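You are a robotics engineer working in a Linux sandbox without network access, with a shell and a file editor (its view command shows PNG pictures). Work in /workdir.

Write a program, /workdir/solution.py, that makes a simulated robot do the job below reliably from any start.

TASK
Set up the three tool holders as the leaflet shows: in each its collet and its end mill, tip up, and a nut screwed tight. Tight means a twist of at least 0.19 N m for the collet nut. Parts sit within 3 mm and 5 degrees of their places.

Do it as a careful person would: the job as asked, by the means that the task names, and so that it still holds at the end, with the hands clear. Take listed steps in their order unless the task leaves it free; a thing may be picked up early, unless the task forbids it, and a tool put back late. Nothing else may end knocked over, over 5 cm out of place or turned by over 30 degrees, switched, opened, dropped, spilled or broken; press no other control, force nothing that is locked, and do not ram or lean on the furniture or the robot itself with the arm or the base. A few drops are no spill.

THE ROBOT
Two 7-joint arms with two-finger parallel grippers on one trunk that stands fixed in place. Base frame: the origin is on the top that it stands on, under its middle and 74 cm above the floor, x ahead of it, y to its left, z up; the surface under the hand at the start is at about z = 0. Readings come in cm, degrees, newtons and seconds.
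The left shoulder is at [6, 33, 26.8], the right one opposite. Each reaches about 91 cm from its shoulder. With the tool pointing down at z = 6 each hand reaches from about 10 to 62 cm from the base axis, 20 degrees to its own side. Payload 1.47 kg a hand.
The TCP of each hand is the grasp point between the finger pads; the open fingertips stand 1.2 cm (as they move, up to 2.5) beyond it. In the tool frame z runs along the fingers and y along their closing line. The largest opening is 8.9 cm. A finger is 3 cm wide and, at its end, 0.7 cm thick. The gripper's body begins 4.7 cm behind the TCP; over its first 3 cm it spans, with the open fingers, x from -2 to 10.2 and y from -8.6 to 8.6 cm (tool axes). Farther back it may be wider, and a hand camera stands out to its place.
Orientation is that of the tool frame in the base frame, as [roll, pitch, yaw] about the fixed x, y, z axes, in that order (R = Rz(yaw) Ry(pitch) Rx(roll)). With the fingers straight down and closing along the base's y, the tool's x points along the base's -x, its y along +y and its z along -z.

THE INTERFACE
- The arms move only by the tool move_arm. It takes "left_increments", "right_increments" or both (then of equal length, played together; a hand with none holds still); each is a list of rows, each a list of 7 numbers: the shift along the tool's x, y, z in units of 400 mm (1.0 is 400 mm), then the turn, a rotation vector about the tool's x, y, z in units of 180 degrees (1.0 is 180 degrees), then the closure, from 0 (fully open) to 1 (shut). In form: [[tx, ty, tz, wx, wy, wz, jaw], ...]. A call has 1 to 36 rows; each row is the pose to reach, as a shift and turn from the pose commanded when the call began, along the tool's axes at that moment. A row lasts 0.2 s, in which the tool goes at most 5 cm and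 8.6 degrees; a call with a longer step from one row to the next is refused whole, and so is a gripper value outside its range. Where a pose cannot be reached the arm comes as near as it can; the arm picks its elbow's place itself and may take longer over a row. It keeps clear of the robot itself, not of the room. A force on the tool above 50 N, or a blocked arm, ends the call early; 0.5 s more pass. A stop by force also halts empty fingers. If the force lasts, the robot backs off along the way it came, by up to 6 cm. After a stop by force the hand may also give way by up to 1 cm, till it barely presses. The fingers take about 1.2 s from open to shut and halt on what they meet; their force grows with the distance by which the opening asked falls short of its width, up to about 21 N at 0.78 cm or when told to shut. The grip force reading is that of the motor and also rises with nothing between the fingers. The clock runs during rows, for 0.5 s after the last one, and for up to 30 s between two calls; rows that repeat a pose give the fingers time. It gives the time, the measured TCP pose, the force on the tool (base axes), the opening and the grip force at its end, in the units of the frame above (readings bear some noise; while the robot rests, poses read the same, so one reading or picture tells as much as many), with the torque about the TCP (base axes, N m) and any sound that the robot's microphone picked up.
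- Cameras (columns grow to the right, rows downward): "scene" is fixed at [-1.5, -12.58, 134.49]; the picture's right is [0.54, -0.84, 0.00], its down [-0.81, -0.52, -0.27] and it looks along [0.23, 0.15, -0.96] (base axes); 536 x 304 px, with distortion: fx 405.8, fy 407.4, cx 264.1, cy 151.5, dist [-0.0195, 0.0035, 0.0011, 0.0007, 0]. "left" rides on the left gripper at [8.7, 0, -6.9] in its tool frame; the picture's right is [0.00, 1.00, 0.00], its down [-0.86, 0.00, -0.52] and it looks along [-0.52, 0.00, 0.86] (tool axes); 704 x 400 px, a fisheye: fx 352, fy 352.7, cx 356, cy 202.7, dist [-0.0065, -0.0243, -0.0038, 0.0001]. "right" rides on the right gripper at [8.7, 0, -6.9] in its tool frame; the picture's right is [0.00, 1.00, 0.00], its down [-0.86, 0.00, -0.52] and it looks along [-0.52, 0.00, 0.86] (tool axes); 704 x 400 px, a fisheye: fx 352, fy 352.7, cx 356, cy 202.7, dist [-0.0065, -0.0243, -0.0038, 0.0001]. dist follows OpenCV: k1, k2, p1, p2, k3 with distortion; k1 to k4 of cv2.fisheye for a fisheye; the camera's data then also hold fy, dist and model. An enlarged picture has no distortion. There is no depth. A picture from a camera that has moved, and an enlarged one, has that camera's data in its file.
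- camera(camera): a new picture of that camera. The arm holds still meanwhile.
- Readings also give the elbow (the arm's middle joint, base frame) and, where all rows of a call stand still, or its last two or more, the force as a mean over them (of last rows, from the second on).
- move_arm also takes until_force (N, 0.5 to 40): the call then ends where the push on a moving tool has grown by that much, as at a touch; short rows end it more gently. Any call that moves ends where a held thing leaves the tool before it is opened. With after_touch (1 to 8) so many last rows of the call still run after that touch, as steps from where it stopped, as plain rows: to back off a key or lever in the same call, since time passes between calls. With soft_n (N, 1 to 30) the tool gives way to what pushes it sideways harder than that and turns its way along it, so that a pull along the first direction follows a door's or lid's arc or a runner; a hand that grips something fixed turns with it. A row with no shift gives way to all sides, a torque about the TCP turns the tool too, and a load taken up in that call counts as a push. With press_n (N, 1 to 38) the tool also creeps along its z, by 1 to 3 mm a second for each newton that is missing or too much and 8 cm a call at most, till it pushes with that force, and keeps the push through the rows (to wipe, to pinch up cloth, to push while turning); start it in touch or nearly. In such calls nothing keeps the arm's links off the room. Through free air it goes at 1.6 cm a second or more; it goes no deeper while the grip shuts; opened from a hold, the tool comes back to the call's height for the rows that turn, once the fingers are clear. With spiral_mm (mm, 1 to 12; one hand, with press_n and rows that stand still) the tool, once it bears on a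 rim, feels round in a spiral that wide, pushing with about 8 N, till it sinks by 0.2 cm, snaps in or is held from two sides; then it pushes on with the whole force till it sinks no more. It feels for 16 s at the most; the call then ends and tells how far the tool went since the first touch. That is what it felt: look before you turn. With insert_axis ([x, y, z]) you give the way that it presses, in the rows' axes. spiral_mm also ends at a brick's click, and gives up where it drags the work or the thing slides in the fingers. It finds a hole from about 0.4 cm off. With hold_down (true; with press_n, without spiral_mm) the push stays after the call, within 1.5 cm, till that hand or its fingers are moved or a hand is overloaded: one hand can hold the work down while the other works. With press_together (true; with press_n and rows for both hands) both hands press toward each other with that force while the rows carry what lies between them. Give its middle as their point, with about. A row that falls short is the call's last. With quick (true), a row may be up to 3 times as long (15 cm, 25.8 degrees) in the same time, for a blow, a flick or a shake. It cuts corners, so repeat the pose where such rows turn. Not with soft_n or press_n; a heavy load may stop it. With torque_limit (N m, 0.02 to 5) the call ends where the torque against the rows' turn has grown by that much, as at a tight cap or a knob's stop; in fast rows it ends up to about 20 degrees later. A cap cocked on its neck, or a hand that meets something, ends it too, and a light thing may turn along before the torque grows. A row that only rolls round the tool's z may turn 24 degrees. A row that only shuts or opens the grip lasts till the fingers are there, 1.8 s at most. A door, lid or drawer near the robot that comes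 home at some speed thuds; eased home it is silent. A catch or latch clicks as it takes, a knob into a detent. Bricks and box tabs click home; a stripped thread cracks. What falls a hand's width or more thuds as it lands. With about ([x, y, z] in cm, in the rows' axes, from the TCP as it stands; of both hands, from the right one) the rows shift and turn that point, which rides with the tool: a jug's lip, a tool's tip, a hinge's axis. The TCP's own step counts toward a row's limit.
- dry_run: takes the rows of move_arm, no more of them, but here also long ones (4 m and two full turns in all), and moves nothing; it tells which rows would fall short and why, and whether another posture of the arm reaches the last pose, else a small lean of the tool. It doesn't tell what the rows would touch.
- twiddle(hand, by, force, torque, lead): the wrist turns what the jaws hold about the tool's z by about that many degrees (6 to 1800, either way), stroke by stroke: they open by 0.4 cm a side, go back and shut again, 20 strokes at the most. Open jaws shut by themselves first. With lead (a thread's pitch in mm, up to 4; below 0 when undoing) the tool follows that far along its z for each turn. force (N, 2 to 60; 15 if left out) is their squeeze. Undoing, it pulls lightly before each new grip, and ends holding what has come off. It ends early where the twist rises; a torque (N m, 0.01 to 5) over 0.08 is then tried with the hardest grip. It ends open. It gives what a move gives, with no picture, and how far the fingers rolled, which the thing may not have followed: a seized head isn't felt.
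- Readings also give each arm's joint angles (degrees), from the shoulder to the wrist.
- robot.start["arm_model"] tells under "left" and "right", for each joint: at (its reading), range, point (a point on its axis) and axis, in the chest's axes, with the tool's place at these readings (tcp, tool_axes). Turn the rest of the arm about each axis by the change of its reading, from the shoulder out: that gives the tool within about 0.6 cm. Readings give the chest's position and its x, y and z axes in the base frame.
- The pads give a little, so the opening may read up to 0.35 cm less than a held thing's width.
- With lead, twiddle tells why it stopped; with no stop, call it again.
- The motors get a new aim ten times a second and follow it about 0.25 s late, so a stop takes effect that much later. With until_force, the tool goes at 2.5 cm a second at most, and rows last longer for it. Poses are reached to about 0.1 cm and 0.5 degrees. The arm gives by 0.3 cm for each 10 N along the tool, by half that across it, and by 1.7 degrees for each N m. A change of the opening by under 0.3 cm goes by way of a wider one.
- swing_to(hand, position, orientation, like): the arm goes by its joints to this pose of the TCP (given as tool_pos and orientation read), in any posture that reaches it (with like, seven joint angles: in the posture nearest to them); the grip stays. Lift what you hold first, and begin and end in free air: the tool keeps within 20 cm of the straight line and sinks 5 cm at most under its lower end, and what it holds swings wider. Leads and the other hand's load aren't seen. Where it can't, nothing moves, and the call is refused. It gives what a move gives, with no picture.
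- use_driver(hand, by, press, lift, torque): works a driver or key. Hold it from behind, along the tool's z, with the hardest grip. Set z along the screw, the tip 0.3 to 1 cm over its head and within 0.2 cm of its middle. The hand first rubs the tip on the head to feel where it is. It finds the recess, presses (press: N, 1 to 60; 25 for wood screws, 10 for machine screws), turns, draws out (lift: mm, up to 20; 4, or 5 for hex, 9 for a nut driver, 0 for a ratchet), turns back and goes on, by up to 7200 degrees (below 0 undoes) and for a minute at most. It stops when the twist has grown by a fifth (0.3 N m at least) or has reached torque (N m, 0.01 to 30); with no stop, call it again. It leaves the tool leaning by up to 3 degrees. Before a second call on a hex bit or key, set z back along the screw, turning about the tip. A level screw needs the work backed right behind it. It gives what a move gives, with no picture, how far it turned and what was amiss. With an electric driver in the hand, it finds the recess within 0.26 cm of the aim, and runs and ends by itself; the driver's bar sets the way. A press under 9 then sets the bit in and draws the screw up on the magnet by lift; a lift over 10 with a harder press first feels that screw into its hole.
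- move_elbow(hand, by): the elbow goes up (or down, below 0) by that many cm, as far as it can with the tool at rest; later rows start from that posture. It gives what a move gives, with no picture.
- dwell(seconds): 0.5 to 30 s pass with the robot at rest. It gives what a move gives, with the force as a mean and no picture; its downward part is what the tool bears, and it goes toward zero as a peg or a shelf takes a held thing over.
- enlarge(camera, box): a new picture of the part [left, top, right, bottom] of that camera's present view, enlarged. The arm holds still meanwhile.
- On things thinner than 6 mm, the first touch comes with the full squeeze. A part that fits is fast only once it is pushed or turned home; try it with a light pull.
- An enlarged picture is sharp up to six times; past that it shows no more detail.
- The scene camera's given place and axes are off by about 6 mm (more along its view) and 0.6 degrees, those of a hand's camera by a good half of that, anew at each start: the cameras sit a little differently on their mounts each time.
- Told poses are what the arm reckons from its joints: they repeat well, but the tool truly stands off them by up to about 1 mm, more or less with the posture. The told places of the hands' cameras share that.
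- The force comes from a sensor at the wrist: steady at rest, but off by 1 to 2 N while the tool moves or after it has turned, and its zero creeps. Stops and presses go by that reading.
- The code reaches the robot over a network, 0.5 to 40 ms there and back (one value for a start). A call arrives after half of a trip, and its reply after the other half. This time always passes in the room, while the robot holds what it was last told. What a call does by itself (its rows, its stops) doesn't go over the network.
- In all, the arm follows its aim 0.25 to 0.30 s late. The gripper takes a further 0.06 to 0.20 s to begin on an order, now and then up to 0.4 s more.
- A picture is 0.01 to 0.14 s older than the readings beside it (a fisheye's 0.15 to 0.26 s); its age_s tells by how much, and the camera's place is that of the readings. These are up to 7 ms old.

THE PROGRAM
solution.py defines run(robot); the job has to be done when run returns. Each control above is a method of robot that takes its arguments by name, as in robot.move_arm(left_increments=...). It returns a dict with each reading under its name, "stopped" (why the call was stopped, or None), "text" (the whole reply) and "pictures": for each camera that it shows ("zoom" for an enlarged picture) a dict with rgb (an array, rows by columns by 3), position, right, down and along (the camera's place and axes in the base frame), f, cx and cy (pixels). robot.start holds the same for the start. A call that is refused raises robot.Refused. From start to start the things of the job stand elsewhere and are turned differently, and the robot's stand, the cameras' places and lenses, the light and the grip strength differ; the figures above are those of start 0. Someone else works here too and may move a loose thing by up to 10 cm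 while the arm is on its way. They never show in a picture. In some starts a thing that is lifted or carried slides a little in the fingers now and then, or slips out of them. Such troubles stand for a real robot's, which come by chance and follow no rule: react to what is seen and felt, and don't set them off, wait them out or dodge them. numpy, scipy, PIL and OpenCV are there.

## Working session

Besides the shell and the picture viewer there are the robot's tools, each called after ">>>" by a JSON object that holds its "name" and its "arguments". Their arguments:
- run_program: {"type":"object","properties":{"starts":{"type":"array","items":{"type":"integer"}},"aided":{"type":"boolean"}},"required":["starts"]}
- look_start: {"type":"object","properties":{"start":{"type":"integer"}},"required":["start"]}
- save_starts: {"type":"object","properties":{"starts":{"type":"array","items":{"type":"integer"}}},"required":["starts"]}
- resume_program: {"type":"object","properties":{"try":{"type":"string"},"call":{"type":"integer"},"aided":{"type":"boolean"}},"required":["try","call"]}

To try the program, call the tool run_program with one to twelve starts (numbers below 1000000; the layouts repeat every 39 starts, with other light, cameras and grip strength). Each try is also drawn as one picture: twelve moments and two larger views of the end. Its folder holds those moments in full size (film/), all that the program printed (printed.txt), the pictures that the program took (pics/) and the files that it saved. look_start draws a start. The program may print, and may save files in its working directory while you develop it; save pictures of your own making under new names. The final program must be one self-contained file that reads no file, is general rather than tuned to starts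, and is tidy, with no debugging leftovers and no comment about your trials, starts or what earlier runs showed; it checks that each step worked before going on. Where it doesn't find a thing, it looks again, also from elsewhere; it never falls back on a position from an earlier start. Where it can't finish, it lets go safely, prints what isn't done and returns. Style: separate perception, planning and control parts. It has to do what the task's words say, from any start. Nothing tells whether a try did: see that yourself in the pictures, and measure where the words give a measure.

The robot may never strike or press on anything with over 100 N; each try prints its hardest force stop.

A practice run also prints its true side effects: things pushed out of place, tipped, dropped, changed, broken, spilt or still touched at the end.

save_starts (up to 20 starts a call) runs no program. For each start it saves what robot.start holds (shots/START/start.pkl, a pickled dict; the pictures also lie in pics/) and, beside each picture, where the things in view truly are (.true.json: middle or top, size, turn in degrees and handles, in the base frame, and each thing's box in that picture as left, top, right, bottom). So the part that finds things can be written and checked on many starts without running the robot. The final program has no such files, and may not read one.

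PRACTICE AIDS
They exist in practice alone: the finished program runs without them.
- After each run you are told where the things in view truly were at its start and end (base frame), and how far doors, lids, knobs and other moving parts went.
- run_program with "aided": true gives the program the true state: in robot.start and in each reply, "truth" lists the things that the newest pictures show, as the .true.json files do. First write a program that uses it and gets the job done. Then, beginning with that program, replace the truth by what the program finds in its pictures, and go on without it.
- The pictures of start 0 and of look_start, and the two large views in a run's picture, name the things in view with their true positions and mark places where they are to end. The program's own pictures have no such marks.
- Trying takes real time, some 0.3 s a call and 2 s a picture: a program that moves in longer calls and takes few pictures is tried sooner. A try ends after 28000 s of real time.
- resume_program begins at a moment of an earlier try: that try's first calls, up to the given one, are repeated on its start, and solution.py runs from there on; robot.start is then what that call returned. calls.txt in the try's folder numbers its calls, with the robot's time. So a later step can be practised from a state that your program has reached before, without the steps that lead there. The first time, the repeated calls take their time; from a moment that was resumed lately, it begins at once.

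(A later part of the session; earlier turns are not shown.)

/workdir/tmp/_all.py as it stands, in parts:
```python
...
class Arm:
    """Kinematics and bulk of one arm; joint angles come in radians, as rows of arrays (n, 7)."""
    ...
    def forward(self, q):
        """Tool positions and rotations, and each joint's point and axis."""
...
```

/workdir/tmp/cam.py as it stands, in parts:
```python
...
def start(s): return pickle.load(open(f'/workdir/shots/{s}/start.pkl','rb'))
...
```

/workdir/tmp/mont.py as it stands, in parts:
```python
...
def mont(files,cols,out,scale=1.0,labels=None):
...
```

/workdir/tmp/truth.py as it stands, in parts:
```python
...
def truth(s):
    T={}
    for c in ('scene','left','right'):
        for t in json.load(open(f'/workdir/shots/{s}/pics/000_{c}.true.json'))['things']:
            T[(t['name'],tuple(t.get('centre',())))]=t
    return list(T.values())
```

```bash
cd /workdir; cat src/f_arm.py; cat tmp/lib.py tmp/base.py tmp/expc.py tmp/truth.py
```

```text
# ======================================================================================
# Planning: the arms and what they must keep clear of
# ======================================================================================

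def hand_points(width):
    """Points on the outside of the gripper and its camera, in the tool frame."""
    tip, half, points = fingertip(width), width / 2, []
    for side in (-1, 1):
        points += [(x, side * (half + y), tip - z) for x in (-1.6, -0.5, 0.5, 1.6) for y in (0, 0.7) for z in (0, 1.3, 2.6, 4)]
        points += [(x, side * (half + 1.35), tip - z) for x in (-0.9, 0.9) for z in (0.7, 2, 3.3)]
        points += [(x, side * (half + y), tip - z) for x in (-1.3, 0, 1.3) for y, z in ((2.1, 4.2), (3.4, 5.4))]
        points += [(0, side * min(8.6, half + 5), z) for z in (-4.5, -6.5)]
        points += [(x * k, side * y, z) for x, z in ((2.3, -4.7), (3.0, -8), (3.5, -11), (3.8, -15))
                   for k, y in ((-1, 1.7), (-0.9, 5), (0, 5.3), (0.9, 5), (1, 1.7))]
        points += [(x, side * 1.4, z) for x, z in ((9.0, -6.0), (10, -7.3), (10.9, -8.6), (7.1, -7.2), (8.9, -9.9), (5.3, -9.6))]
        points += [(x, side * 2.0, z) for x, z in ((-5.8, -7.4), (-3.8, -7.4), (-5.8, -12))]
    return np.array(points)


def segment_distance(points, a, b):
    """Distance from points (n, m, 3) to the segments a-b, each (3) or (n, 3)."""
    a, along = np.atleast_2d(a)[:, None], np.atleast_2d(b - a)[:, None]
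    share = np.clip(((points - a) * along).sum(-1) / (along ** 2).sum(-1), 0, 1)
    return np.linalg.norm(points - a - share[..., None] * along, axis=-1)


@dataclass(frozen=True)
class Solid:
    """An upright obstacle: a box with rounded corners, whose -x side may lean back by slope."""
    centre: np.ndarray
    top: float
    half: tuple = (0.0, 0.0)
    radius: float = 0.0
    yaw: float = 0.0
    slope: float = 0.0

    def distance(self, points):
        ahead, aside = heading(self.yaw), heading(self.yaw + 90)
        x, y, z = (points - self.centre) @ ahead, (points - self.centre) @ aside, points[..., 2]
        front = (self.slope * z - self.half[0] - x) / math.hypot(1, self.slope)
        dx, dy = np.maximum(front, x - self.half[0]), np.abs(y) - self.half[1]
        level = np.hypot(np.maximum(dx, 0), np.maximum(dy, 0)) + np.minimum(np.maximum(dx, dy), 0) - self.radius
        above = z - self.top
        return np.hypot(np.maximum(level, 0), np.maximum(above, 0)) + np.minimum(np.maximum(level, above), 0)


MAST = [(np.array([5.5, 0, 9.5]), np.array([-8.0, 0, 9.5]), 3.2), (np.array([-1.0, 0, 0]), np.array([-1.0, 0, 4.0]), 5.0),
        (np.array([-1.5, 0, 11.0]), np.array([-16.5, 0, 74.0]), 3.0)]
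SHELF_FRONT, SHELF_UNDERSIDE = 27.0, 65.5


class Room:
    """Everything that one arm must keep clear of: the bench, the shelf, solids and capsules."""

    def __init__(self, solids, capsules=()):
        self.solids, self.capsules = list(solids), list(capsules) + MAST

    def distance(self, points):
        """Distance from points (n, m, 3) to the nearest obstacle other than the bench top."""
        nearest = np.maximum(SHELF_FRONT - points[..., 0], SHELF_UNDERSIDE - points[..., 2])
        low, high = points.min((0, 1)), points.max((0, 1))
        for solid in self.solids:
            reach = math.hypot(*solid.half) + solid.radius + 4.0
            if low[2] < solid.top + 8 and (low - reach < solid.centre)[:2].all() and (solid.centre < high + reach)[:2].all():
                nearest = np.minimum(nearest, solid.distance(points))
        for a, b, radius in self.capsules:
            nearest = np.minimum(nearest, segment_distance(points, a, b) - radius)
        return nearest

    def clearance(self, poses, points):
        """Least clearance of tool-frame points at each pose. The bench top is well known, so it counts less."""
        placed = np.stack([pose.apply(points) for pose in poses])
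        return np.minimum(self.distance(placed), 4 * placed[..., 2]).min(1)


class Arm:
    """Kinematics and bulk of one arm; joint angles come in radians, as rows of arrays (n, 7)."""

    def __init__(self, start, side):
        model = start["arm_model"][side]
        chest = Pose(np.array(start["chest position"], float), np.array(start["chest axes"], float).T)
        self.zero, self.limits = np.radians(model["at"]), np.radians(model["range"])
        self.points, self.axes = chest.apply(model["point"]), unit(np.array(model["axis"]) @ chest.R.T)
        self.tool = chest * Pose(np.array(model["tcp"]), Rotation.from_matrix(np.array(model["tool_axes"]).T).as_matrix())
        self.shoulder = self.points[0]

    def forward(self, q):
        """Tool positions and rotations, and each joint's point and axis."""
        q = np.atleast_2d(q)
        R, t, points, axes = np.broadcast_to(np.eye(3), (len(q), 3, 3)), np.zeros((len(q), 3)), [], []
        for i in range(7):
            points.append(R @ self.points[i] + t)
            axes.append(R @ self.axes[i])
            cross, angle = np.cross(np.eye(3), self.axes[i]), (q[:, i] - self.zero[i])[:, None, None]
            R = R @ (np.eye(3) + np.sin(angle) * cross + (1 - np.cos(angle)) * (cross @ cross))
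            t = points[-1] - R @ self.points[i]
        return R @ self.tool.p + t, R @ self.tool.R, np.stack(points, 1), np.stack(axes, 1)

    def pose(self, q):
        p, R, _, _ = self.forward(q)
        return Pose(p[0], R[0])

    def solve(self, p, R, q, steps, keep_in_range=False):
        """Least-motion steps from q toward tool poses, as the robot takes them. Returns q and what is missing."""
        q = np.array(np.atleast_2d(q))
        for _ in range(steps):
            now, turned, points, axes = self.forward(q)
            miss = np.c_[(p - now) / 30, Rotation.from_matrix(R @ turned.transpose(0, 2, 1)).as_rotvec()]
            slopes = np.concatenate([np.cross(axes, now[:, None] - points) / 30, axes], 2)
            change = (slopes @ np.linalg.solve(slopes.transpose(0, 2, 1) @ slopes + 1e-4 * np.eye(6), miss[..., None]))[..., 0]
            q += change * np.minimum(1, 0.4 / (np.abs(change).max(1, keepdims=True) + 1e-9))
            if keep_in_range:
                q[:, 6] = (q[:, 6] + math.pi) % (2 * math.pi) - math.pi
                q = np.clip(q, *self.limits.T)
        return q, 30 * np.linalg.norm(miss, axis=1)

    def slack(self, q):
        """Degrees left to the nearest joint limit."""
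        return np.degrees(np.minimum(q - self.limits[:, 0], self.limits[:, 1] - q).min(-1))

    def capsules(self, q):
        """Column, shoulder, upper arm, forearm, wrist and hand, as (one end, other end, radius)."""
        p, R, points, axes = self.forward(q)
        foot, knuckle = points[:, 0] * [1, 1, 0], p - 24.7 * R[..., 2]
        return [(foot, points[:, 0], 5.3), (points[:, 1] - 6 * axes[:, 1], points[:, 1] + 6 * axes[:, 1], 5.0),
                (points[:, 1], points[:, 3], 6.5), (points[:, 3], points[:, 4], 6.0),
                (points[:, 5] - 4 * axes[:, 5], points[:, 5] + 4 * axes[:, 5], 4.8),
                (knuckle, p - 15 * R[..., 2], 4.3), (p - 15 * R[..., 2], p - 4 * R[..., 2], 10.5)]

    def clearance(self, q, room, tool_points):
        """Least clearance of the links from the room, and of the hand and wrist from the arm's own root."""
        p, R, _, _ = self.forward(q)
        capsules, least = self.capsules(q), np.full(len(p), np.inf)
        hand = tool_points @ R.transpose(0, 2, 1) + p[:, None]
        bodies = [(a[:, None] + (b - a)[:, None] * np.linspace(0, 1, count)[:, None], radius)
                  for (a, b, radius), count in zip(capsules[2:6], (5, 7, 3, 4))]
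        for points, radius in bodies:
            least = np.minimum(least, np.minimum(room.distance(points), points[..., 2]).min(1) - radius)
        for points, radius in bodies[2:] + [(hand, 0.0)]:
            for a, b, thickness in capsules[:3]:
                least = np.minimum(least, segment_distance(points, a, b).min(1) - thickness - radius)
        return least
import glob,sys,pickle,os
_src=''.join(open(f).read() for f in sorted(glob.glob('/workdir/src/*.py')))
open('/workdir/tmp/_all.py','w').write(_src)
exec(compile(_src,'/workdir/tmp/_all.py','exec'))
sys.path.insert(0,'/workdir/tmp')
from cam import load,start
from mont import mont
def draw(view,items,flip=True):
    im=np.ascontiguousarray(view.rgb[:,:,::-1].clip(0,255).astype(np.uint8))
    for shape,pose in items:
        l,px,n=edge_samples(view,view.camera,shape,pose,0.12,items)
        if not len(l): continue
        o=edge_offsets(view,px,n,2)
        for p,k in zip(px,o): cv2.circle(im,(int(p[0]*16),int(p[1]*16)),20,(0,255,0) if abs(k)<1.2 else (0,0,255),-1,cv2.LINE_AA,4)
    return cv2.rotate(im,cv2.ROTATE_180) if flip else im
def grid(r,step):
    g=np.arange(-r,r+1e-6,step); return np.array([[x,y,0] for x in g for y in g])
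import numpy as np, cv2, json, pickle, math, time
from scipy.spatial.transform import Rotation as Rot
def Rof(o): return Rot.from_euler('xyz',o,degrees=True).as_matrix()
def down(yaw,pitch=0):
    return Rot.from_euler('z',yaw,degrees=True).as_matrix()@Rot.from_euler('y',-pitch,degrees=True).as_matrix()@np.diag([-1.,1,-1])
class Bot:
    def __init__(s,robot):
        s.r=robot; s.last=robot.start
        s.p={h:np.array(s.last[h+'_tool_pos'],float) for h in('left','right')}
        s.R={h:Rof(s.last[h+'_orientation']) for h in('left','right')}
        s.jaw={h:0.0 for h in('left','right')}
        s.n=0
    def sync(s,h):
        s.p[h]=np.array(s.last[h+'_tool_pos'],float); s.R[h]=Rof(s.last[h+'_orientation'])
    def go(s,h,p,R=None,jaw=None,step=4.0,astep=8.0,hold=0,**kw):
        p=np.array(p,float); R=s.R[h] if R is None else R; jaw=s.jaw[h] if jaw is None else jaw
        while True:
            d=s.R[h].T@(p-s.p[h]); w=Rot.from_matrix(s.R[h].T@R).as_rotvec(degrees=True)
            n=int(max(1,math.ceil(np.linalg.norm(d)/step),math.ceil(np.linalg.norm(w)/astep)))
            m=min(n,36-hold)
            rows=[list(d*k/n/40)+list(w*k/n/180)+[jaw] for k in range(1,m+1)]
            rows+= [rows[-1]]*hold
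            s.last=s.r.move_arm(**{h+'_increments':[[float(x) for x in r] for r in rows]},**kw)
            s.jaw[h]=jaw
            if s.last['stopped']:
                s.sync(h); print('stopped',s.last['stopped']); break
            s.p[h]=s.p[h]+s.R[h]@d*m/n; s.R[h]=s.R[h]@Rot.from_rotvec(w*m/n,degrees=True).as_matrix()
            if m==n: break
        return s.last
    def show(s,h,tag=''):
        l=s.last
        print(tag,'t',l['time_s'],'pos',l[h+'_tool_pos'],'ori',l[h+'_orientation'],'F',l[h+'_force'],'M',l[h+'_moment'],'w',l[h+'_gripper_width'],'ff',l[h+'_finger_force'],'stop',l['stopped'])
    def save(s,pic,name):
        cv2.imwrite(name+'.png',pic['rgb'][:,:,::-1]); pickle.dump({**{k:v for k,v in pic.items() if k!='rgb'},'read':{k:v for k,v in s.last.items() if k.startswith(('left_','right_'))}},open(name+'.pkl','wb'))
    def cam(s,c,name=None):
        r=s.r.camera(camera=c); pic=r['pictures'][c]
        if name: s.save(pic,name)
        return pic
    def zoom(s,c,box,name=None):
        r=s.r.enlarge(camera=c,box=[int(b) for b in box]); pic=r['pictures']['zoom']
        if name: s.save(pic,name)
        return pic
CAMP=np.array([8.7,0,-6.9])
def fish_px(pic,P):
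    d=np.array(P,float)-pic['position']; x,y,z=d@pic['right'],d@pic['down'],d@pic['along']
    r=math.hypot(x,y); th=math.atan2(r,z); k=pic['dist']
    td=th*(1+k[0]*th**2+k[1]*th**4+k[2]*th**6+k[3]*th**8)
    return pic['cx']+pic['f']*td*x/max(r,1e-9), pic['cy']+pic['fy']*td*y/max(r,1e-9)
def zoom_at(b,h,P,half,name):
    pic=dict(f=352.,fy=352.7,cx=356.,cy=202.7,dist=[-0.0065,-0.0243,-0.0038,0.0001]); R=Rof(b.last[h+'_orientation'])
    pic['position']=np.array(b.last[h+'_tool_pos'])+R@CAMP
    pic['right']=R@[0,1,0]; pic['down']=R@[-.857,0,-.516]; pic['along']=R@[-.516,0,.857]
    u,v=fish_px(pic,P); r=half/np.linalg.norm(P-pic['position'])*352
    return b.zoom(h,[max(0,u-r),max(0,v-r),min(704,u+r),min(400,v+r)],name)
def Vw(b,h,P,half,name,he=np.zeros(6)):
    return View(zoom_at(b,h,np.array(P,float),half,name),he,b.last[h+'_gripper_width'])
def loc(v,S,guess,r=.8,infront=()):
    g=np.concatenate([grid(r,.06)+[0,0,dz] for dz in (-.3,-.15,0,.15,.3)]); s=search_shifts([v],S,guess,g,0.03,infront); p=guess.shifted(g[s.argmax()])
    x,sup=fit_edges(lambda x:[(v,v.camera,S,p.shifted(x))],[.3,.3,.3],(6,4,2,2),in_front=infront); return p.shifted(x),sup
def grid(r,step):
    g=np.arange(-r,r+1e-6,step); return np.array([[x,y,0] for x in g for y in g])
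def calib(b,h,H,yaws):
    V=[];P=[]
    for i,y in enumerate(yaws):
        b.go(h,[H[0],H[1],21],down(y),hold=4); v=Vw(b,h,H+[0,0,4],5,f'cal_{h}{i}'); p,s=loc(v,HOLDER,Pose(H),1.3); V.append(v);P.append(p); print(p.p,s)
    loc_=[v.told.inverse().apply([p.p,p.at(6)]) for v,p in zip(V,P)]
    from scipy.optimize import least_squares
    f=lambda x:np.r_[np.concatenate([(v.told.nudged(x[:6]).apply(l)-[x[6:],x[6:]+6*UP]).ravel()/.02 for v,l in zip(V,loc_)]),x[:3]/.3,x[3:6]/.006,(x[8]-7.4)/.06]
    x0=least_squares(f,np.r_[np.zeros(6),H]).x
    x,s=fit_edges(lambda x:[(v,v.told.nudged(x0[:6]+x[:6]),HOLDER,Pose(x0[6:]+x[6:])) for v in V],[.3]*3+[.006]*3+[1,1,.05])
    print('calib',(x0+x).round(3),s); return (x0+x)[:6],(x0+x)[6:]
def settle(b,h,p,R=None):
    p=np.array(p,float); R=b.R[h] if R is None else R
    b.go(h,p,R,hold=2)
    for i in range(3):
        e=p-np.array(b.last[h+'_tool_pos'])
        if np.linalg.norm(e)<0.03: break
        b.go(h,b.p[h]+e,hold=1); print('  settle',e.round(2),'->',(p-np.array(b.last[h+'_tool_pos'])).round(2))
def tr(b,name):
    for t in b.r.camera(camera='scene').get('truth',[])+b.r.camera(camera='left').get('truth',[]):
        if name in t['name'] and t['centre'][2]>7: print('   truth',t); break
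J=lambda w:1-w/8.88
import json
def truth(s):
    T={}
    for c in ('scene','left','right'):
        for t in json.load(open(f'/workdir/shots/{s}/pics/000_{c}.true.json'))['things']:
            T[(t['name'],tuple(t.get('centre',())))]=t
    return list(T.values())
```

```bash
cd /workdir; cat tmp/cam.py tmp/mont.py tmp/exp1.py tmp/exp2.py tmp/t4.py; python3 -c "
import sys; sys.path.insert(0,'tmp')
from truth import truth
for t in truth(9): print(t)
"; ls runs runs/010_start0 runs/010_start0/*
```

```text
import numpy as np, cv2, pickle, math
def load(f):
    p=pickle.load(open(f+'.pkl','rb')); p['rgb']=cv2.imread(f+'.png')[:,:,::-1].copy(); return p
def start(s): return pickle.load(open(f'/workdir/shots/{s}/start.pkl','rb'))
def proj(p,P):
    P=np.asarray(P,float); d=P-p['position']; x,y,z=d@p['right'],d@p['down'],d@p['along']
    m=p.get('model')
    if m=='fisheye':
        r=np.hypot(x,y); th=np.arctan2(r,z); k=p['dist']; td=th*(1+k[0]*th**2+k[1]*th**4+k[2]*th**6+k[3]*th**8)
        return np.stack([p['cx']+p['f']*td*x/r,p['cy']+p['fy']*td*y/r],-1)
    x,y=x/z,y/z
    if m=='radial':
        k=p['dist']; r2=x*x+y*y; s=1+k[0]*r2+k[1]*r2**2
        x,y=x*s+2*k[2]*x*y+k[3]*(r2+2*x*x),y*s+k[2]*(r2+2*y*y)+2*k[3]*x*y
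    return np.stack([p['cx']+p['f']*x,p['cy']+p.get('fy',p['f'])*y],-1)
def ray(p,uv):
    uv=np.asarray(uv,float).reshape(-1,1,2); K=np.array([[p['f'],0,p['cx']],[0,p.get('fy',p['f']),p['cy']],[0,0,1]])
    m=p.get('model')
    if m=='fisheye': n=cv2.fisheye.undistortPoints(uv,K,np.array(p['dist']))
    else: n=cv2.undistortPoints(uv,K,np.array(p['dist']) if m else None)
    n=n.reshape(-1,2); d=n[:,:1]*p['right']+n[:,1:]*p['down']+p['along']
    return d/np.linalg.norm(d,axis=1,keepdims=True)
def onz(p,uv,z):
    d=ray(p,uv); return p['position']+d*((z-p['position'][2])/d[:,2:])
import cv2,numpy as np,sys
def mont(files,cols,out,scale=1.0,labels=None):
    ims=[cv2.imread(f) if isinstance(f,str) else f for f in files]
    h=max(i.shape[0] for i in ims); w=max(i.shape[1] for i in ims)
    rows=(len(ims)+cols-1)//cols
    M=np.zeros((rows*h,cols*w,3),np.uint8)
    for k,i in enumerate(ims):
        i=i.copy()
        if labels: cv2.putText(i,str(labels[k]),(4,16),0,0.55,(0,255,255),2)
        M[k//cols*h:k//cols*h+i.shape[0],k%cols*w:k%cols*w+i.shape[1]]=i
    if scale!=1: M=cv2.resize(M,None,fx=scale,fy=scale,interpolation=cv2.INTER_AREA if scale<1 else cv2.INTER_CUBIC)
    cv2.imwrite(out,M)
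def Vw(b,h,P,half,name,he=np.zeros(6)):
    return View(zoom_at(b,h,np.array(P,float),half,name),he,b.last[h+'_gripper_width'])
def loc(v,S,guess,r=.8,infront=()):
    g=np.concatenate([grid(r,.06)+[0,0,dz] for dz in (-.3,-.15,0,.15,.3)]); s=search_shifts([v],S,guess,g,0.03,infront); p=guess.shifted(g[s.argmax()])
    x,sup=fit_edges(lambda x:[(v,v.camera,S,p.shifted(x))],[.3,.3,.3],(6,4,2,2),in_front=infront); return p.shifted(x),sup
def grid(r,step):
    g=np.arange(-r,r+1e-6,step); return np.array([[x,y,0] for x in g for y in g])
def calib(b,h,H,yaws):
    V=[];P=[]
    for i,y in enumerate(yaws):
        b.go(h,[H[0],H[1],21],down(y),hold=4); v=Vw(b,h,H+[0,0,4],5,f'cal_{h}{i}'); p,s=loc(v,HOLDER,Pose(H),1.3); V.append(v);P.append(p); print(p.p,s)
    loc_=[v.told.inverse().apply([p.p,p.at(6)]) for v,p in zip(V,P)]
    from scipy.optimize import least_squares
    f=lambda x:np.r_[np.concatenate([(v.told.nudged(x[:6]).apply(l)-[x[6:],x[6:]+6*UP]).ravel()/.02 for v,l in zip(V,loc_)]),x[:3]/.3,x[3:6]/.006,(x[8]-7.4)/.06]
    x0=least_squares(f,np.r_[np.zeros(6),H]).x
    x,s=fit_edges(lambda x:[(v,v.told.nudged(x0[:6]+x[:6]),HOLDER,Pose(x0[6:]+x[6:])) for v in V],[.3]*3+[.006]*3+[1,1,.05])
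    print('calib',(x0+x).round(3),s); return (x0+x)[:6],(x0+x)[6:]
def settle(b,h,p,R=None):
    p=np.array(p,float); R=b.R[h] if R is None else R
    b.go(h,p,R,hold=2)
    for i in range(3):
        e=p-np.array(b.last[h+'_tool_pos'])
        if np.linalg.norm(e)<0.03: break
        b.go(h,b.p[h]+e,hold=1); print('  settle',e.round(2),'->',(p-np.array(b.last[h+'_tool_pos'])).round(2))
def tr(b,name):
    for t in b.r.camera(camera='scene').get('truth',[])+b.r.camera(camera='left').get('truth',[]):
        if name in t['name'] and t['centre'][2]>7: print('   truth',t); break
J=lambda w:1-w/8.88
def run(robot):
    np.set_printoptions(suppress=True,precision=3)
    b=Bot(robot); h='left'
    a=math.radians(18); Rb=np.array([[math.cos(a),-math.sin(a)],[math.sin(a),math.cos(a)]])
    H=np.r_[np.array([32.1,5.6])+Rb@[0,5.3],7.4]
    he,H=calib(b,h,H,(0,100,200))
    b.go(h,[34.4,42.8,22],down(90),jaw=J(5))
    b.go(h,[34.4,42.8,10],hold=4); CM=collet_shape(.615)
    v=Vw(b,h,[34.4,42.8,2],3.5,'c_pre',he); p,s=loc(v,CM,Pose(np.array([34.4,42.8,0]))); print('collet',p.p,s)
    settle(b,h,p.p+[0,0,2.2+2.46]); b.go(h,b.p[h],jaw=1); b.show(h,'grip')
    held=Pose(np.array(b.last[h+'_tool_pos']),b.R[h]).inverse()*p
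    b.go(h,b.p[h]+[0,0,16]); b.go(h,[H[0],H[1],13.3+4.66+2.5],hold=4); b.show(h,'hover')
    v=Vw(b,h,[H[0],H[1],15],5,'c_hov',he); c,s=loc(v,CM,v.tool*held); hp,s2=loc(v,HOLDER,Pose(H),.5,[(CM,c)]); print('inhand',v.tool.inverse().apply(c.p),held.p,s,'holder',hp.p,s2)
    tgt=np.array(b.last[h+'_tool_pos'])+hp.at(5.9)-c.p
    settle(b,h,tgt+[0,0,.3]); Vw(b,h,[H[0],H[1],14],4,'c_near',he)
    z=b.p[h].copy()
    for d in (.8,1.3,1.8,2.3): b.go(h,z-[0,0,d],step=.3,hold=2,until_force=8); b.show(h,f'ins{d}')
    b.go(h,b.p[h],jaw=J(4.2),hold=2); b.show(h,'open'); b.go(h,b.p[h]+[0,0,4],hold=4)
    v=Vw(b,h,[H[0],H[1],12],5,'c_done',he); c,s=loc(v,CM,Pose(H+[0,0,2.7]),.1,[(HOLDER,hp)]); print('seated',c.p-hp.p,s); tr(b,'medium collet')
    b.go(h,[34,32,26])
    # mill
    h='right'; b.go(h,[H[0],H[1]-8,26],down(0)); her,Hr=calib(b,h,H,(0,-100,-200))
    b.go(h,[H[0],H[1],26],down(-90)); b.go(h,[33.9,-19.5,24],jaw=J(3.5)); b.go(h,[33.9,-19.5,14],hold=4); Vw(b,h,[33.9,-19.5,4],4,'m_pre',her)
    settle(b,h,[33.9,-19.5,0.8+4.7+2.49]); b.go(h,b.p[h],jaw=1); b.show(h,'grip'); Vw(b,h,[33.9,-19.5,5],4,'m_grip',her)
    b.go(h,b.p[h]+[0,0,4],step=1); b.show(h,'lift'); b.go(h,b.p[h]+[0,0,13]); b.go(h,[Hr[0],Hr[1],14.2+7.19+2],hold=4); b.show(h,'hover')
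    v=Vw(b,h,[H[0],H[1],16.5],4.5,'m_hov',her); hp,s2=loc(v,HOLDER,Pose(Hr),.3,[(CM,Pose(Hr+[0,0,2.7]))]); print(hp.p,s2)
    settle(b,h,hp.p+[0,0,6.8+7.19+.3]); Vw(b,h,[H[0],H[1],15],3,'m_near',her)
    z=b.p[h].copy()
    for d in (.7,1.2,2,3,4,4.6):
        b.go(h,z-[0,0,d],step=.3,hold=2,until_force=8); b.show(h,f'ins{d}')
        if b.last['stopped']: break
    Vw(b,h,[H[0],H[1],15],3,'m_in',her)
def run(robot):
    np.set_printoptions(suppress=True,precision=3)
    b=Bot(robot); h='right'; b.jaw['left']=J(5); print(list(robot.start.keys())[-6:])
    he=np.array([-0.229,0.453,-0.08,-0.002,0.003,0.003]); H=np.array([30.38,10.85,7.4])
    b.go(h,b.p[h],jaw=J(3),hold=1); b.show(h,'open'); b.go(h,b.p[h]+[0,0,8]); b.go(h,[34,-25,27])
    h='left'; b.go(h,[46,41.8,20],down(90),jaw=J(7)); b.go(h,[46,41.8,9],hold=4)
    v=Vw(b,h,[46,41.8,1],3.5,'n_pre',he); p,s=loc(v,NUT,Pose(np.array([46,41.8,0]))); print(p.p,s)
    b.go(h,p.p+[0,0,.6+2.26],hold=1); b.go(h,b.p[h],jaw=1); b.show(h,'grip'); held=Pose(b.p[h],b.R[h]).inverse()*p
    b.go(h,b.p[h]+[0,0,20]); b.go(h,[H[0],H[1],22.9],hold=4); b.show(h,'hover')
    v=Vw(b,h,[H[0],H[1],17],6,'n_hov',he); c,s=loc(v,NUT,v.tool*held); hp,s2=loc(v,HOLDER,Pose(H),.5,[(NUT,c)]); print('inhand',v.tool.inverse().apply(c.p),held.p,s,'holder',hp.p,s2)
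    tgt=b.p[h]+hp.at(5.9)-c.p; print('tcp with nut foot at rim',tgt)
    b.go(h,tgt+[0,0,1.5],hold=3); Vw(b,h,[H[0],H[1],15],4.5,'n_near',he)
    for d in (-.5,0,.3,.6,1,1.3):
        b.go(h,tgt-[0,0,d],step=.2,hold=2,until_force=5); b.show(h,f'ins{d}')
        if b.last['stopped']: break
    tr(b,'nut'); Vw(b,h,[H[0],H[1],14],4.5,'n_on',he)
    for k in range(8):
        r=robot.twiddle(hand=h,by=360,lead=1.5,torque=0.3); b.last=r; b.show(h,'tw'); print([l for l in r['text'].split('\n') if not l.startswith(('left_','right_','chest','time'))],r['left_joint angles']); tr(b,'nut')
        if r['stopped']: break
    b.sync(h); Vw(b,h,[H[0],H[1],14],4.5,'n_end',he)
exec(open('/workdir/tmp/lib.py').read())
import time
np.set_printoptions(suppress=True,linewidth=200,precision=1)
st=start(0); A=Arm(st,'left')
def tool(yaw,pitch=0): return turn(UP*math.radians(yaw))@turn([0,-math.radians(pitch),0])@np.diag([-1.,1,-1])
room=Room([Solid(np.array([29.,31,0]),1.8,(11,8.5))][:0])
rng=np.random.default_rng(0)
for r in (10,11.5,13,15,17,20):
    out=[]
    for pitch in (0,10,-10,20,-20,30,40):
        yaws=np.arange(0,360,15); N=30
        R=np.repeat(np.array([tool(y,pitch) for y in yaws]),N,0); p=np.array([6+r,33,.7])-2.26*R[...,2]
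        q0=rng.uniform([-100,-110,-170,120,-175,-90,-170],[100,60,170,180,175,170,170],(len(R),7))
        t=time.time(); q,e=A.solve(p,R,np.radians(q0),40,True)
        c=A.clearance(q,room,hand_points(6.5)); hz=(hand_points(6.5)@R.transpose(0,2,1)+p[:,None])[...,2].min(1)
        el=A.forward(q)[2][:,3,2]
        ok=(e<.05)&(A.slack(q)>3)&(hz>0)&(el>22); c=np.where(ok,np.minimum(c,3),-9)-np.abs(q[:,4])*.01-np.abs(q[:,2])*.01
        k=c.argmax(); print(r,pitch,'n',(c>.5).sum(),'best',c[k].round(1),'yaw',yaws[k//N],np.degrees(q[k]).round(0),round(time.time()-t,2))
{'name': 'setting block', 'centre': [17.6, 3.6, 6.7], 'size': [26.0, 19.1, 13.3], 'yaw': 89.0, 'tilt': 0, 'foot_top_z': [0.0, 13.3], 'box': [455, -165, 719, 85]}
{'name': 'small collet', 'centre': [48.9, 29.4, 2.1], 'size': [3.0, 3.0, 4.1], 'yaw': 150.0, 'tilt': 0, 'foot_top_z': [0.0, 4.1], 'box': [669, 180, 690, 204]}
{'name': 'small end mill', 'centre': [28.4, -16.4, 4.6], 'size': [0.8, 0.8, 7.5], 'yaw': -87.0, 'tilt': 0, 'foot_top_z': [0.8, 8.3], 'box': [460, 0, 485, 12]}
{'name': 'medium collet', 'centre': [48.8, 15.5, 2.1], 'size': [3.0, 3.0, 4.1], 'yaw': 36.0, 'tilt': 0, 'foot_top_z': [0.0, 4.1], 'box': [623, 176, 648, 204]}
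{'name': 'medium end mill', 'centre': [35.5, -19.1, 5.0], 'size': [1.2, 1.2, 8.3], 'yaw': -87.0, 'tilt': 0, 'foot_top_z': [0.8, 9.1], 'box': [428, 66, 455, 92]}
{'name': 'large collet', 'centre': [34.3, 18.6, 1.5], 'size': [3.0, 3.0, 4.1], 'yaw': -180.0, 'tilt': 90, 'foot_top_z': [-0.1, 3.2], 'box': [654, 87, 682, 117]}
{'name': 'large end mill', 'centre': [42.6, -21.7, 5.4], 'size': [1.6, 1.6, 9.2], 'yaw': -87.0, 'tilt': 0, 'foot_top_z': [0.8, 10.0], 'box': [398, 132, 423, 173]}
{'name': 'collet nut', 'centre': [45.0, 43.2, 1.1], 'size': [5.0, 5.0, 2.2], 'yaw': 142.0, 'tilt': 0, 'foot_top_z': [0.0, 2.3], 'box': [702, 158, 720, 187]}
{'name': 'collet nut', 'centre': [44.4, 22.0, 1.6], 'size': [5.0, 5.0, 2.2], 'yaw': -104.0, 'tilt': 13, 'foot_top_z': [-0.2, 3.5], 'box': [650, 145, 678, 181]}
{'name': 'collet nut', 'centre': [28.9, 43.2, 1.1], 'size': [5.0, 5.0, 2.2], 'yaw': -166.0, 'tilt': 0, 'foot_top_z': [0.0, 2.3], 'box': [718, 90, 724, 110]}
{'name': 'end mill board', 'centre': [35.1, -19.1, 1.7], 'size': [15.0, 22.0, 3.4], 'yaw': -87.0, 'tilt': 0, 'foot_top_z': [0.0, 3.4], 'box': [354, -41, 522, 164]}
{'name': 'blue t-shirt', 'centre': [61.9, -34.3, 4.4], 'corners': [[50.5, -24.2, 3.9], [52.1, -43.7, 0.2], [70.6, -41.5, 4.7], [67.7, -23.5, 1.3]], 'top_z': 14.2, 'own_corners': [[61.8, -22.0, 0.2], [62.6, -36.2, 0.1], [52.3, -24.1, 0.1], [67.6, -27.1, 0.1]], 'lies_open': 0.13, 'neck': [58.5, -47.9, 0.5], 'box': [207, 193, 395, 355]}
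{'name': 'leaflet', 'centre': [62.6, 6.1, 13.3], 'size': [42.0, 19.3, 26.5], 'yaw': -90.0, 'tilt': 0, 'foot_top_z': [0.0, 26.5], 'box': [417, 206, 715, 459]}
{'name': 'collet board', 'centre': [33.5, 30.5, 0.9], 'size': [17.0, 22.0, 1.8], 'yaw': -90.0, 'tilt': 0, 'foot_top_z': [0.0, 1.8], 'box': [633, 6, 732, 174]}
runs/010_start0/calls.txt
runs/010_start0/film.png
runs/010_start0/n_end.pkl
runs/010_start0/n_end.png
runs/010_start0/n_hov.pkl
runs/010_start0/n_hov.png
runs/010_start0/n_near.pkl
runs/010_start0/n_near.png
runs/010_start0/n_on.pkl
runs/010_start0/n_on.png
runs/010_start0/n_pre.pkl
runs/010_start0/n_pre.png
runs/010_start0/printed.txt
runs/010_start0/solution.py

runs:
002_start1
004_start0
005_start0
006_start4
007_start0
008_start0
009_start0
010_start0

runs/010_start0:
calls.txt
film
film.png
n_end.pkl
n_end.png
n_hov.pkl
n_hov.png
n_near.pkl
n_near.png
n_on.pkl
n_on.png
n_pre.pkl
n_pre.png
pics
printed.txt
solution.py

runs/010_start0/film:
00_0s.png
01_20s.png
02_32s.png
03_52s.png
04_66s.png
05_83s.png
06_96s.png
07_115s.png
08_147s.png
09_178s.png
10_208s.png
11_246s.png

runs/010_start0/pics:
086_zoom.json
086_zoom.png
093_zoom.json
093_zoom.png
095_zoom.json
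095_zoom.png
101_scene.json
101_scene.png
102_left.json
102_left.png
103_zoom.json
103_zoom.png
106_scene.json
106_scene.png
107_left.json
107_left.png
110_scene.json
110_scene.png
111_left.json
111_left.png
114_scene.json
114_scene.png
115_left.json
115_left.png
118_scene.json
118_scene.png
119_left.json
119_left.png
120_zoom.json
120_zoom.png
```

View /workdir/tmp/m0.png

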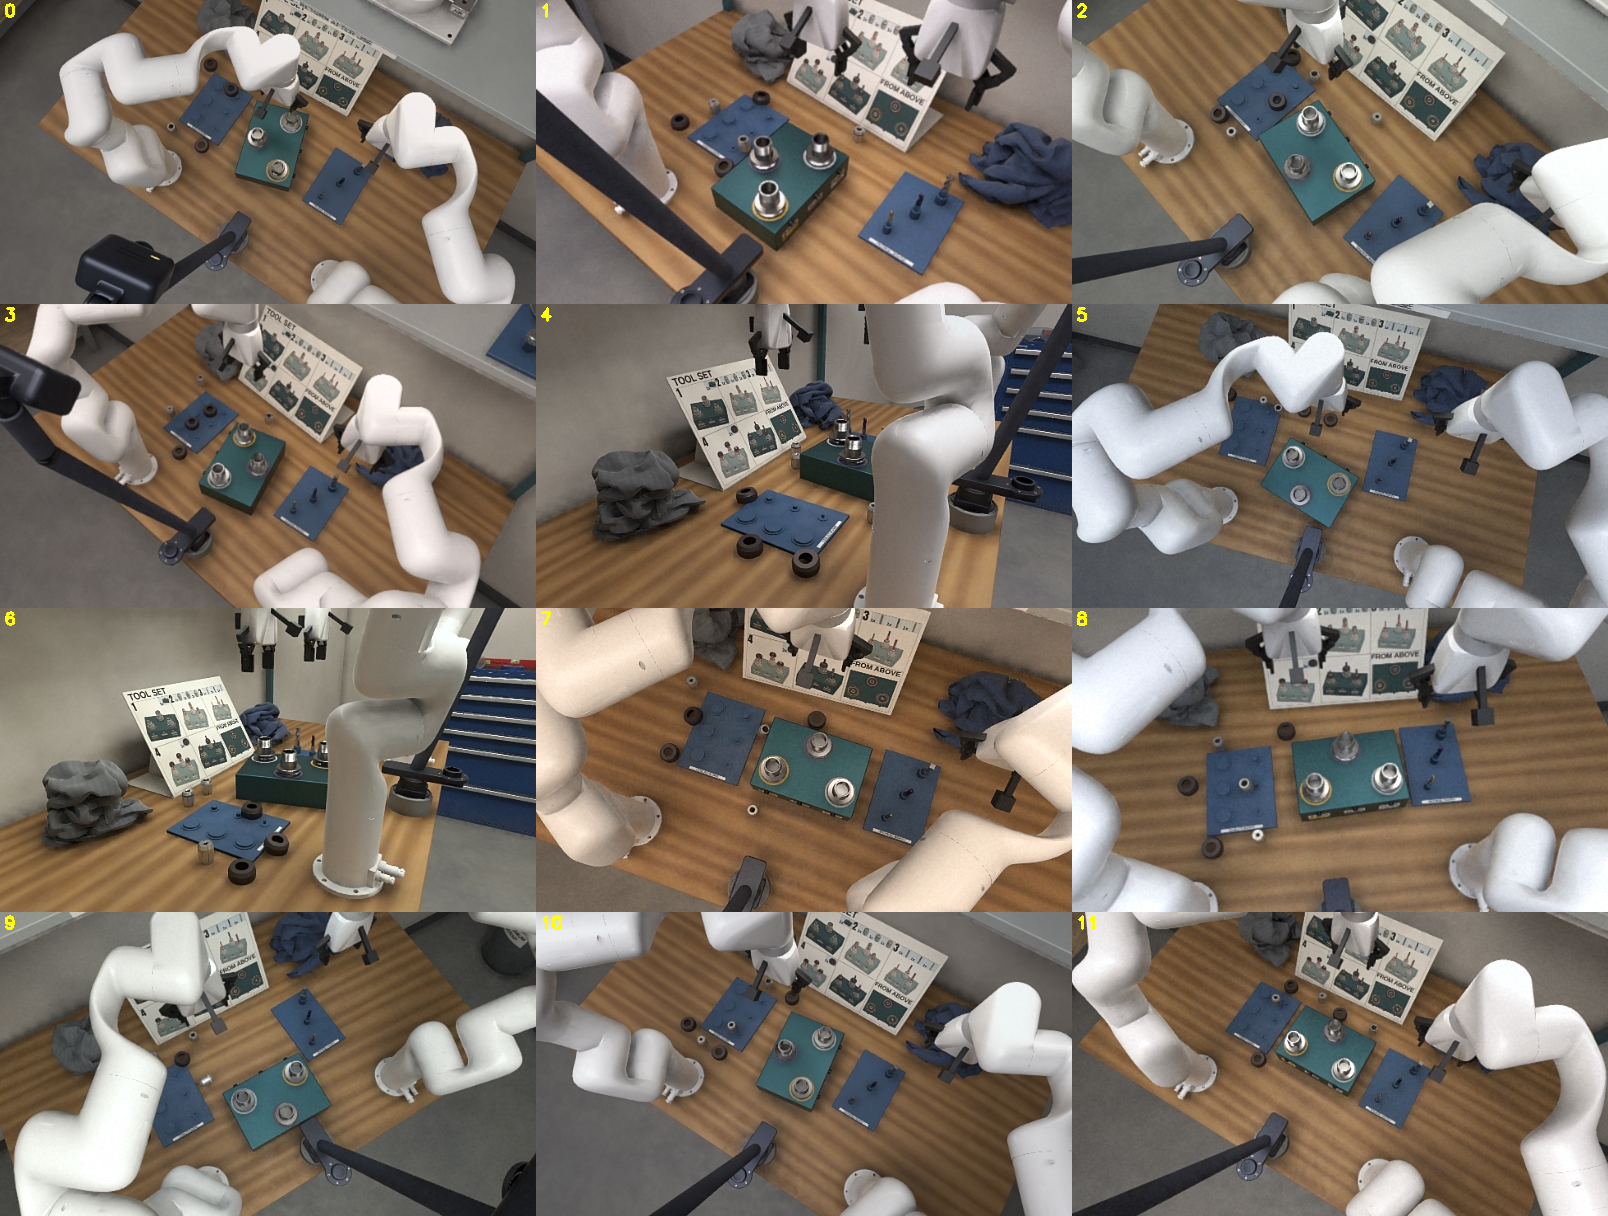

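```bash
cd /workdir; python3 - <<'E'
exec(open('tmp/lib.py').read())
np.set_printoptions(suppress=True,precision=2,linewidth=200)
st=start(0)
for s in ('left','right'):
    A=Arm(st,s); print(np.degrees(A.limits).T); 
    p,R,pts,ax=A.forward(np.radians([0,0,0,90,0,90,0])); print(p,R); print(pts[0]); print(ax[0])
print({k:(v if k not in('rgb',) else v.shape) for k,v in st['pictures']['left'].items()})
import collections
Q=np.array([start(s)['left_joint angles']+start(s)['right_joint angles']+start(s)['left_tool_pos']+start(s)['right_tool_pos'] for s in range(39)])
print(Q.min(0),Q.max(0))
E
cat runs/010_start0/calls.txt | tail -30
```

```text
[[-175. -116. -175.   -3. -175.  -95. -175.]
 [ 175.  118.  175.  181.  175.  178.  175.]]
[[53.09 33.04 39.17]] [[[ 1.  0.  0.]
  [ 0. -1.  0.]
  [ 0. -0. -1.]]]
[[ 5.99 33.01 26.79]
 [ 5.99 33.01 26.79]
 [ 5.98 33.01 56.09]
 [11.23 33.01 56.09]
 [45.48 33.03 63.85]
 [45.48 33.03 63.85]
 [53.09 33.04 54.15]]
[[ 0.  0. -1.]
 [-0.  1.  0.]
 [ 0.  0. -1.]
 [-0.  1.  0.]
 [-1. -0. -0.]
 [-0.  1.  0.]
 [-0. -0.  1.]]
[[-175. -116. -175.   -3. -175.  -95. -175.]
 [ 175.  118.  175.  181.  175.  178.  175.]]
[[ 53.11 -32.98  39.17]] [[[ 1.  0. -0.]
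  [ 0. -1. -0.]
  [-0.  0. -1.]]]
[[  6.01 -32.99  26.79]
 [  6.01 -32.99  26.79]
 [  6.02 -32.99  56.09]
 [ 11.27 -32.99  56.1 ]
 [ 45.52 -32.98  63.84]
 [ 45.52 -32.98  63.84]
 [ 53.12 -32.98  54.15]]
[[ 0.  0.  1.]
 [-0.  1.  0.]
 [-0.  0.  1.]
 [-0.  1.  0.]
 [ 1.  0.  0.]
 [-0.  1. -0.]
 [-0. -0. -1.]]
{'position': array([29.59,  8.43, 35.41]), 'right': array([-0.,  1.,  0.]), 'down': array([0.86, 0.  , 0.52]), 'along': array([ 0.52,  0.  , -0.86]), 'f': 352.0, 'cx': 356.0, 'cy': 202.7, 'fy': 352.7, 'dist': array([-0.01, -0.02, -0.  ,  0.  ]), 'model': 'fisheye', 'age_s': 0.228, 'rgb': (400, 704, 3)}
[  18.6   -26.8   -23.2    80.8    -9.9    71.9  -153.4   -74.3   -56.1   -81.9    96.8   -36.9    74.4  -154.8    30.36   -7.59   27.91   31.37  -51.47   27.58] [  61.3    15.7    21.3   124.4     1.6    89.9  -127.5   105.1   -14.8    44.8   132.3    19.4   104.8   162.     50.27   17.25   38.41   54.96  -14.89   38.08]
68 97.3 s move_arm
69 99.3 s move_arm
70 99.3 s enlarge
71 100.6 s move_arm
72 102.5 s move_arm
73 104.2 s move_arm
74 108.2 s move_arm
75 108.2 s enlarge
76 109.9 s move_arm
77 109.9 s enlarge
78 112.1 s move_arm
79 113.6 s move_arm
80 115.0 s move_arm
81 116.3 s move_arm
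82 116.3 s camera
83 116.3 s camera
84 116.4 s enlarge
85 146.9 s twiddle
86 146.9 s camera
87 146.9 s camera
88 177.7 s twiddle
89 177.7 s camera
90 177.7 s camera
91 208.3 s twiddle
92 208.3 s camera
93 208.3 s camera
94 246.1 s twiddle
95 246.1 s camera
96 246.1 s camera
97 246.2 s enlarge
```

```bash
cd /workdir; python3 - <<'E'
exec(open('tmp/lib.py').read())
mont([f'runs/008_start0/{n}.png' for n in ('cols0','col0','nut0','mill0_0','mill1_1','mill2_2')]+[f'runs/009_start0/{n}.png' for n in ('m_pre','m_hov','c_hov')],3,'tmp/a.png',0.7)
E
```

```text
(no output)
```

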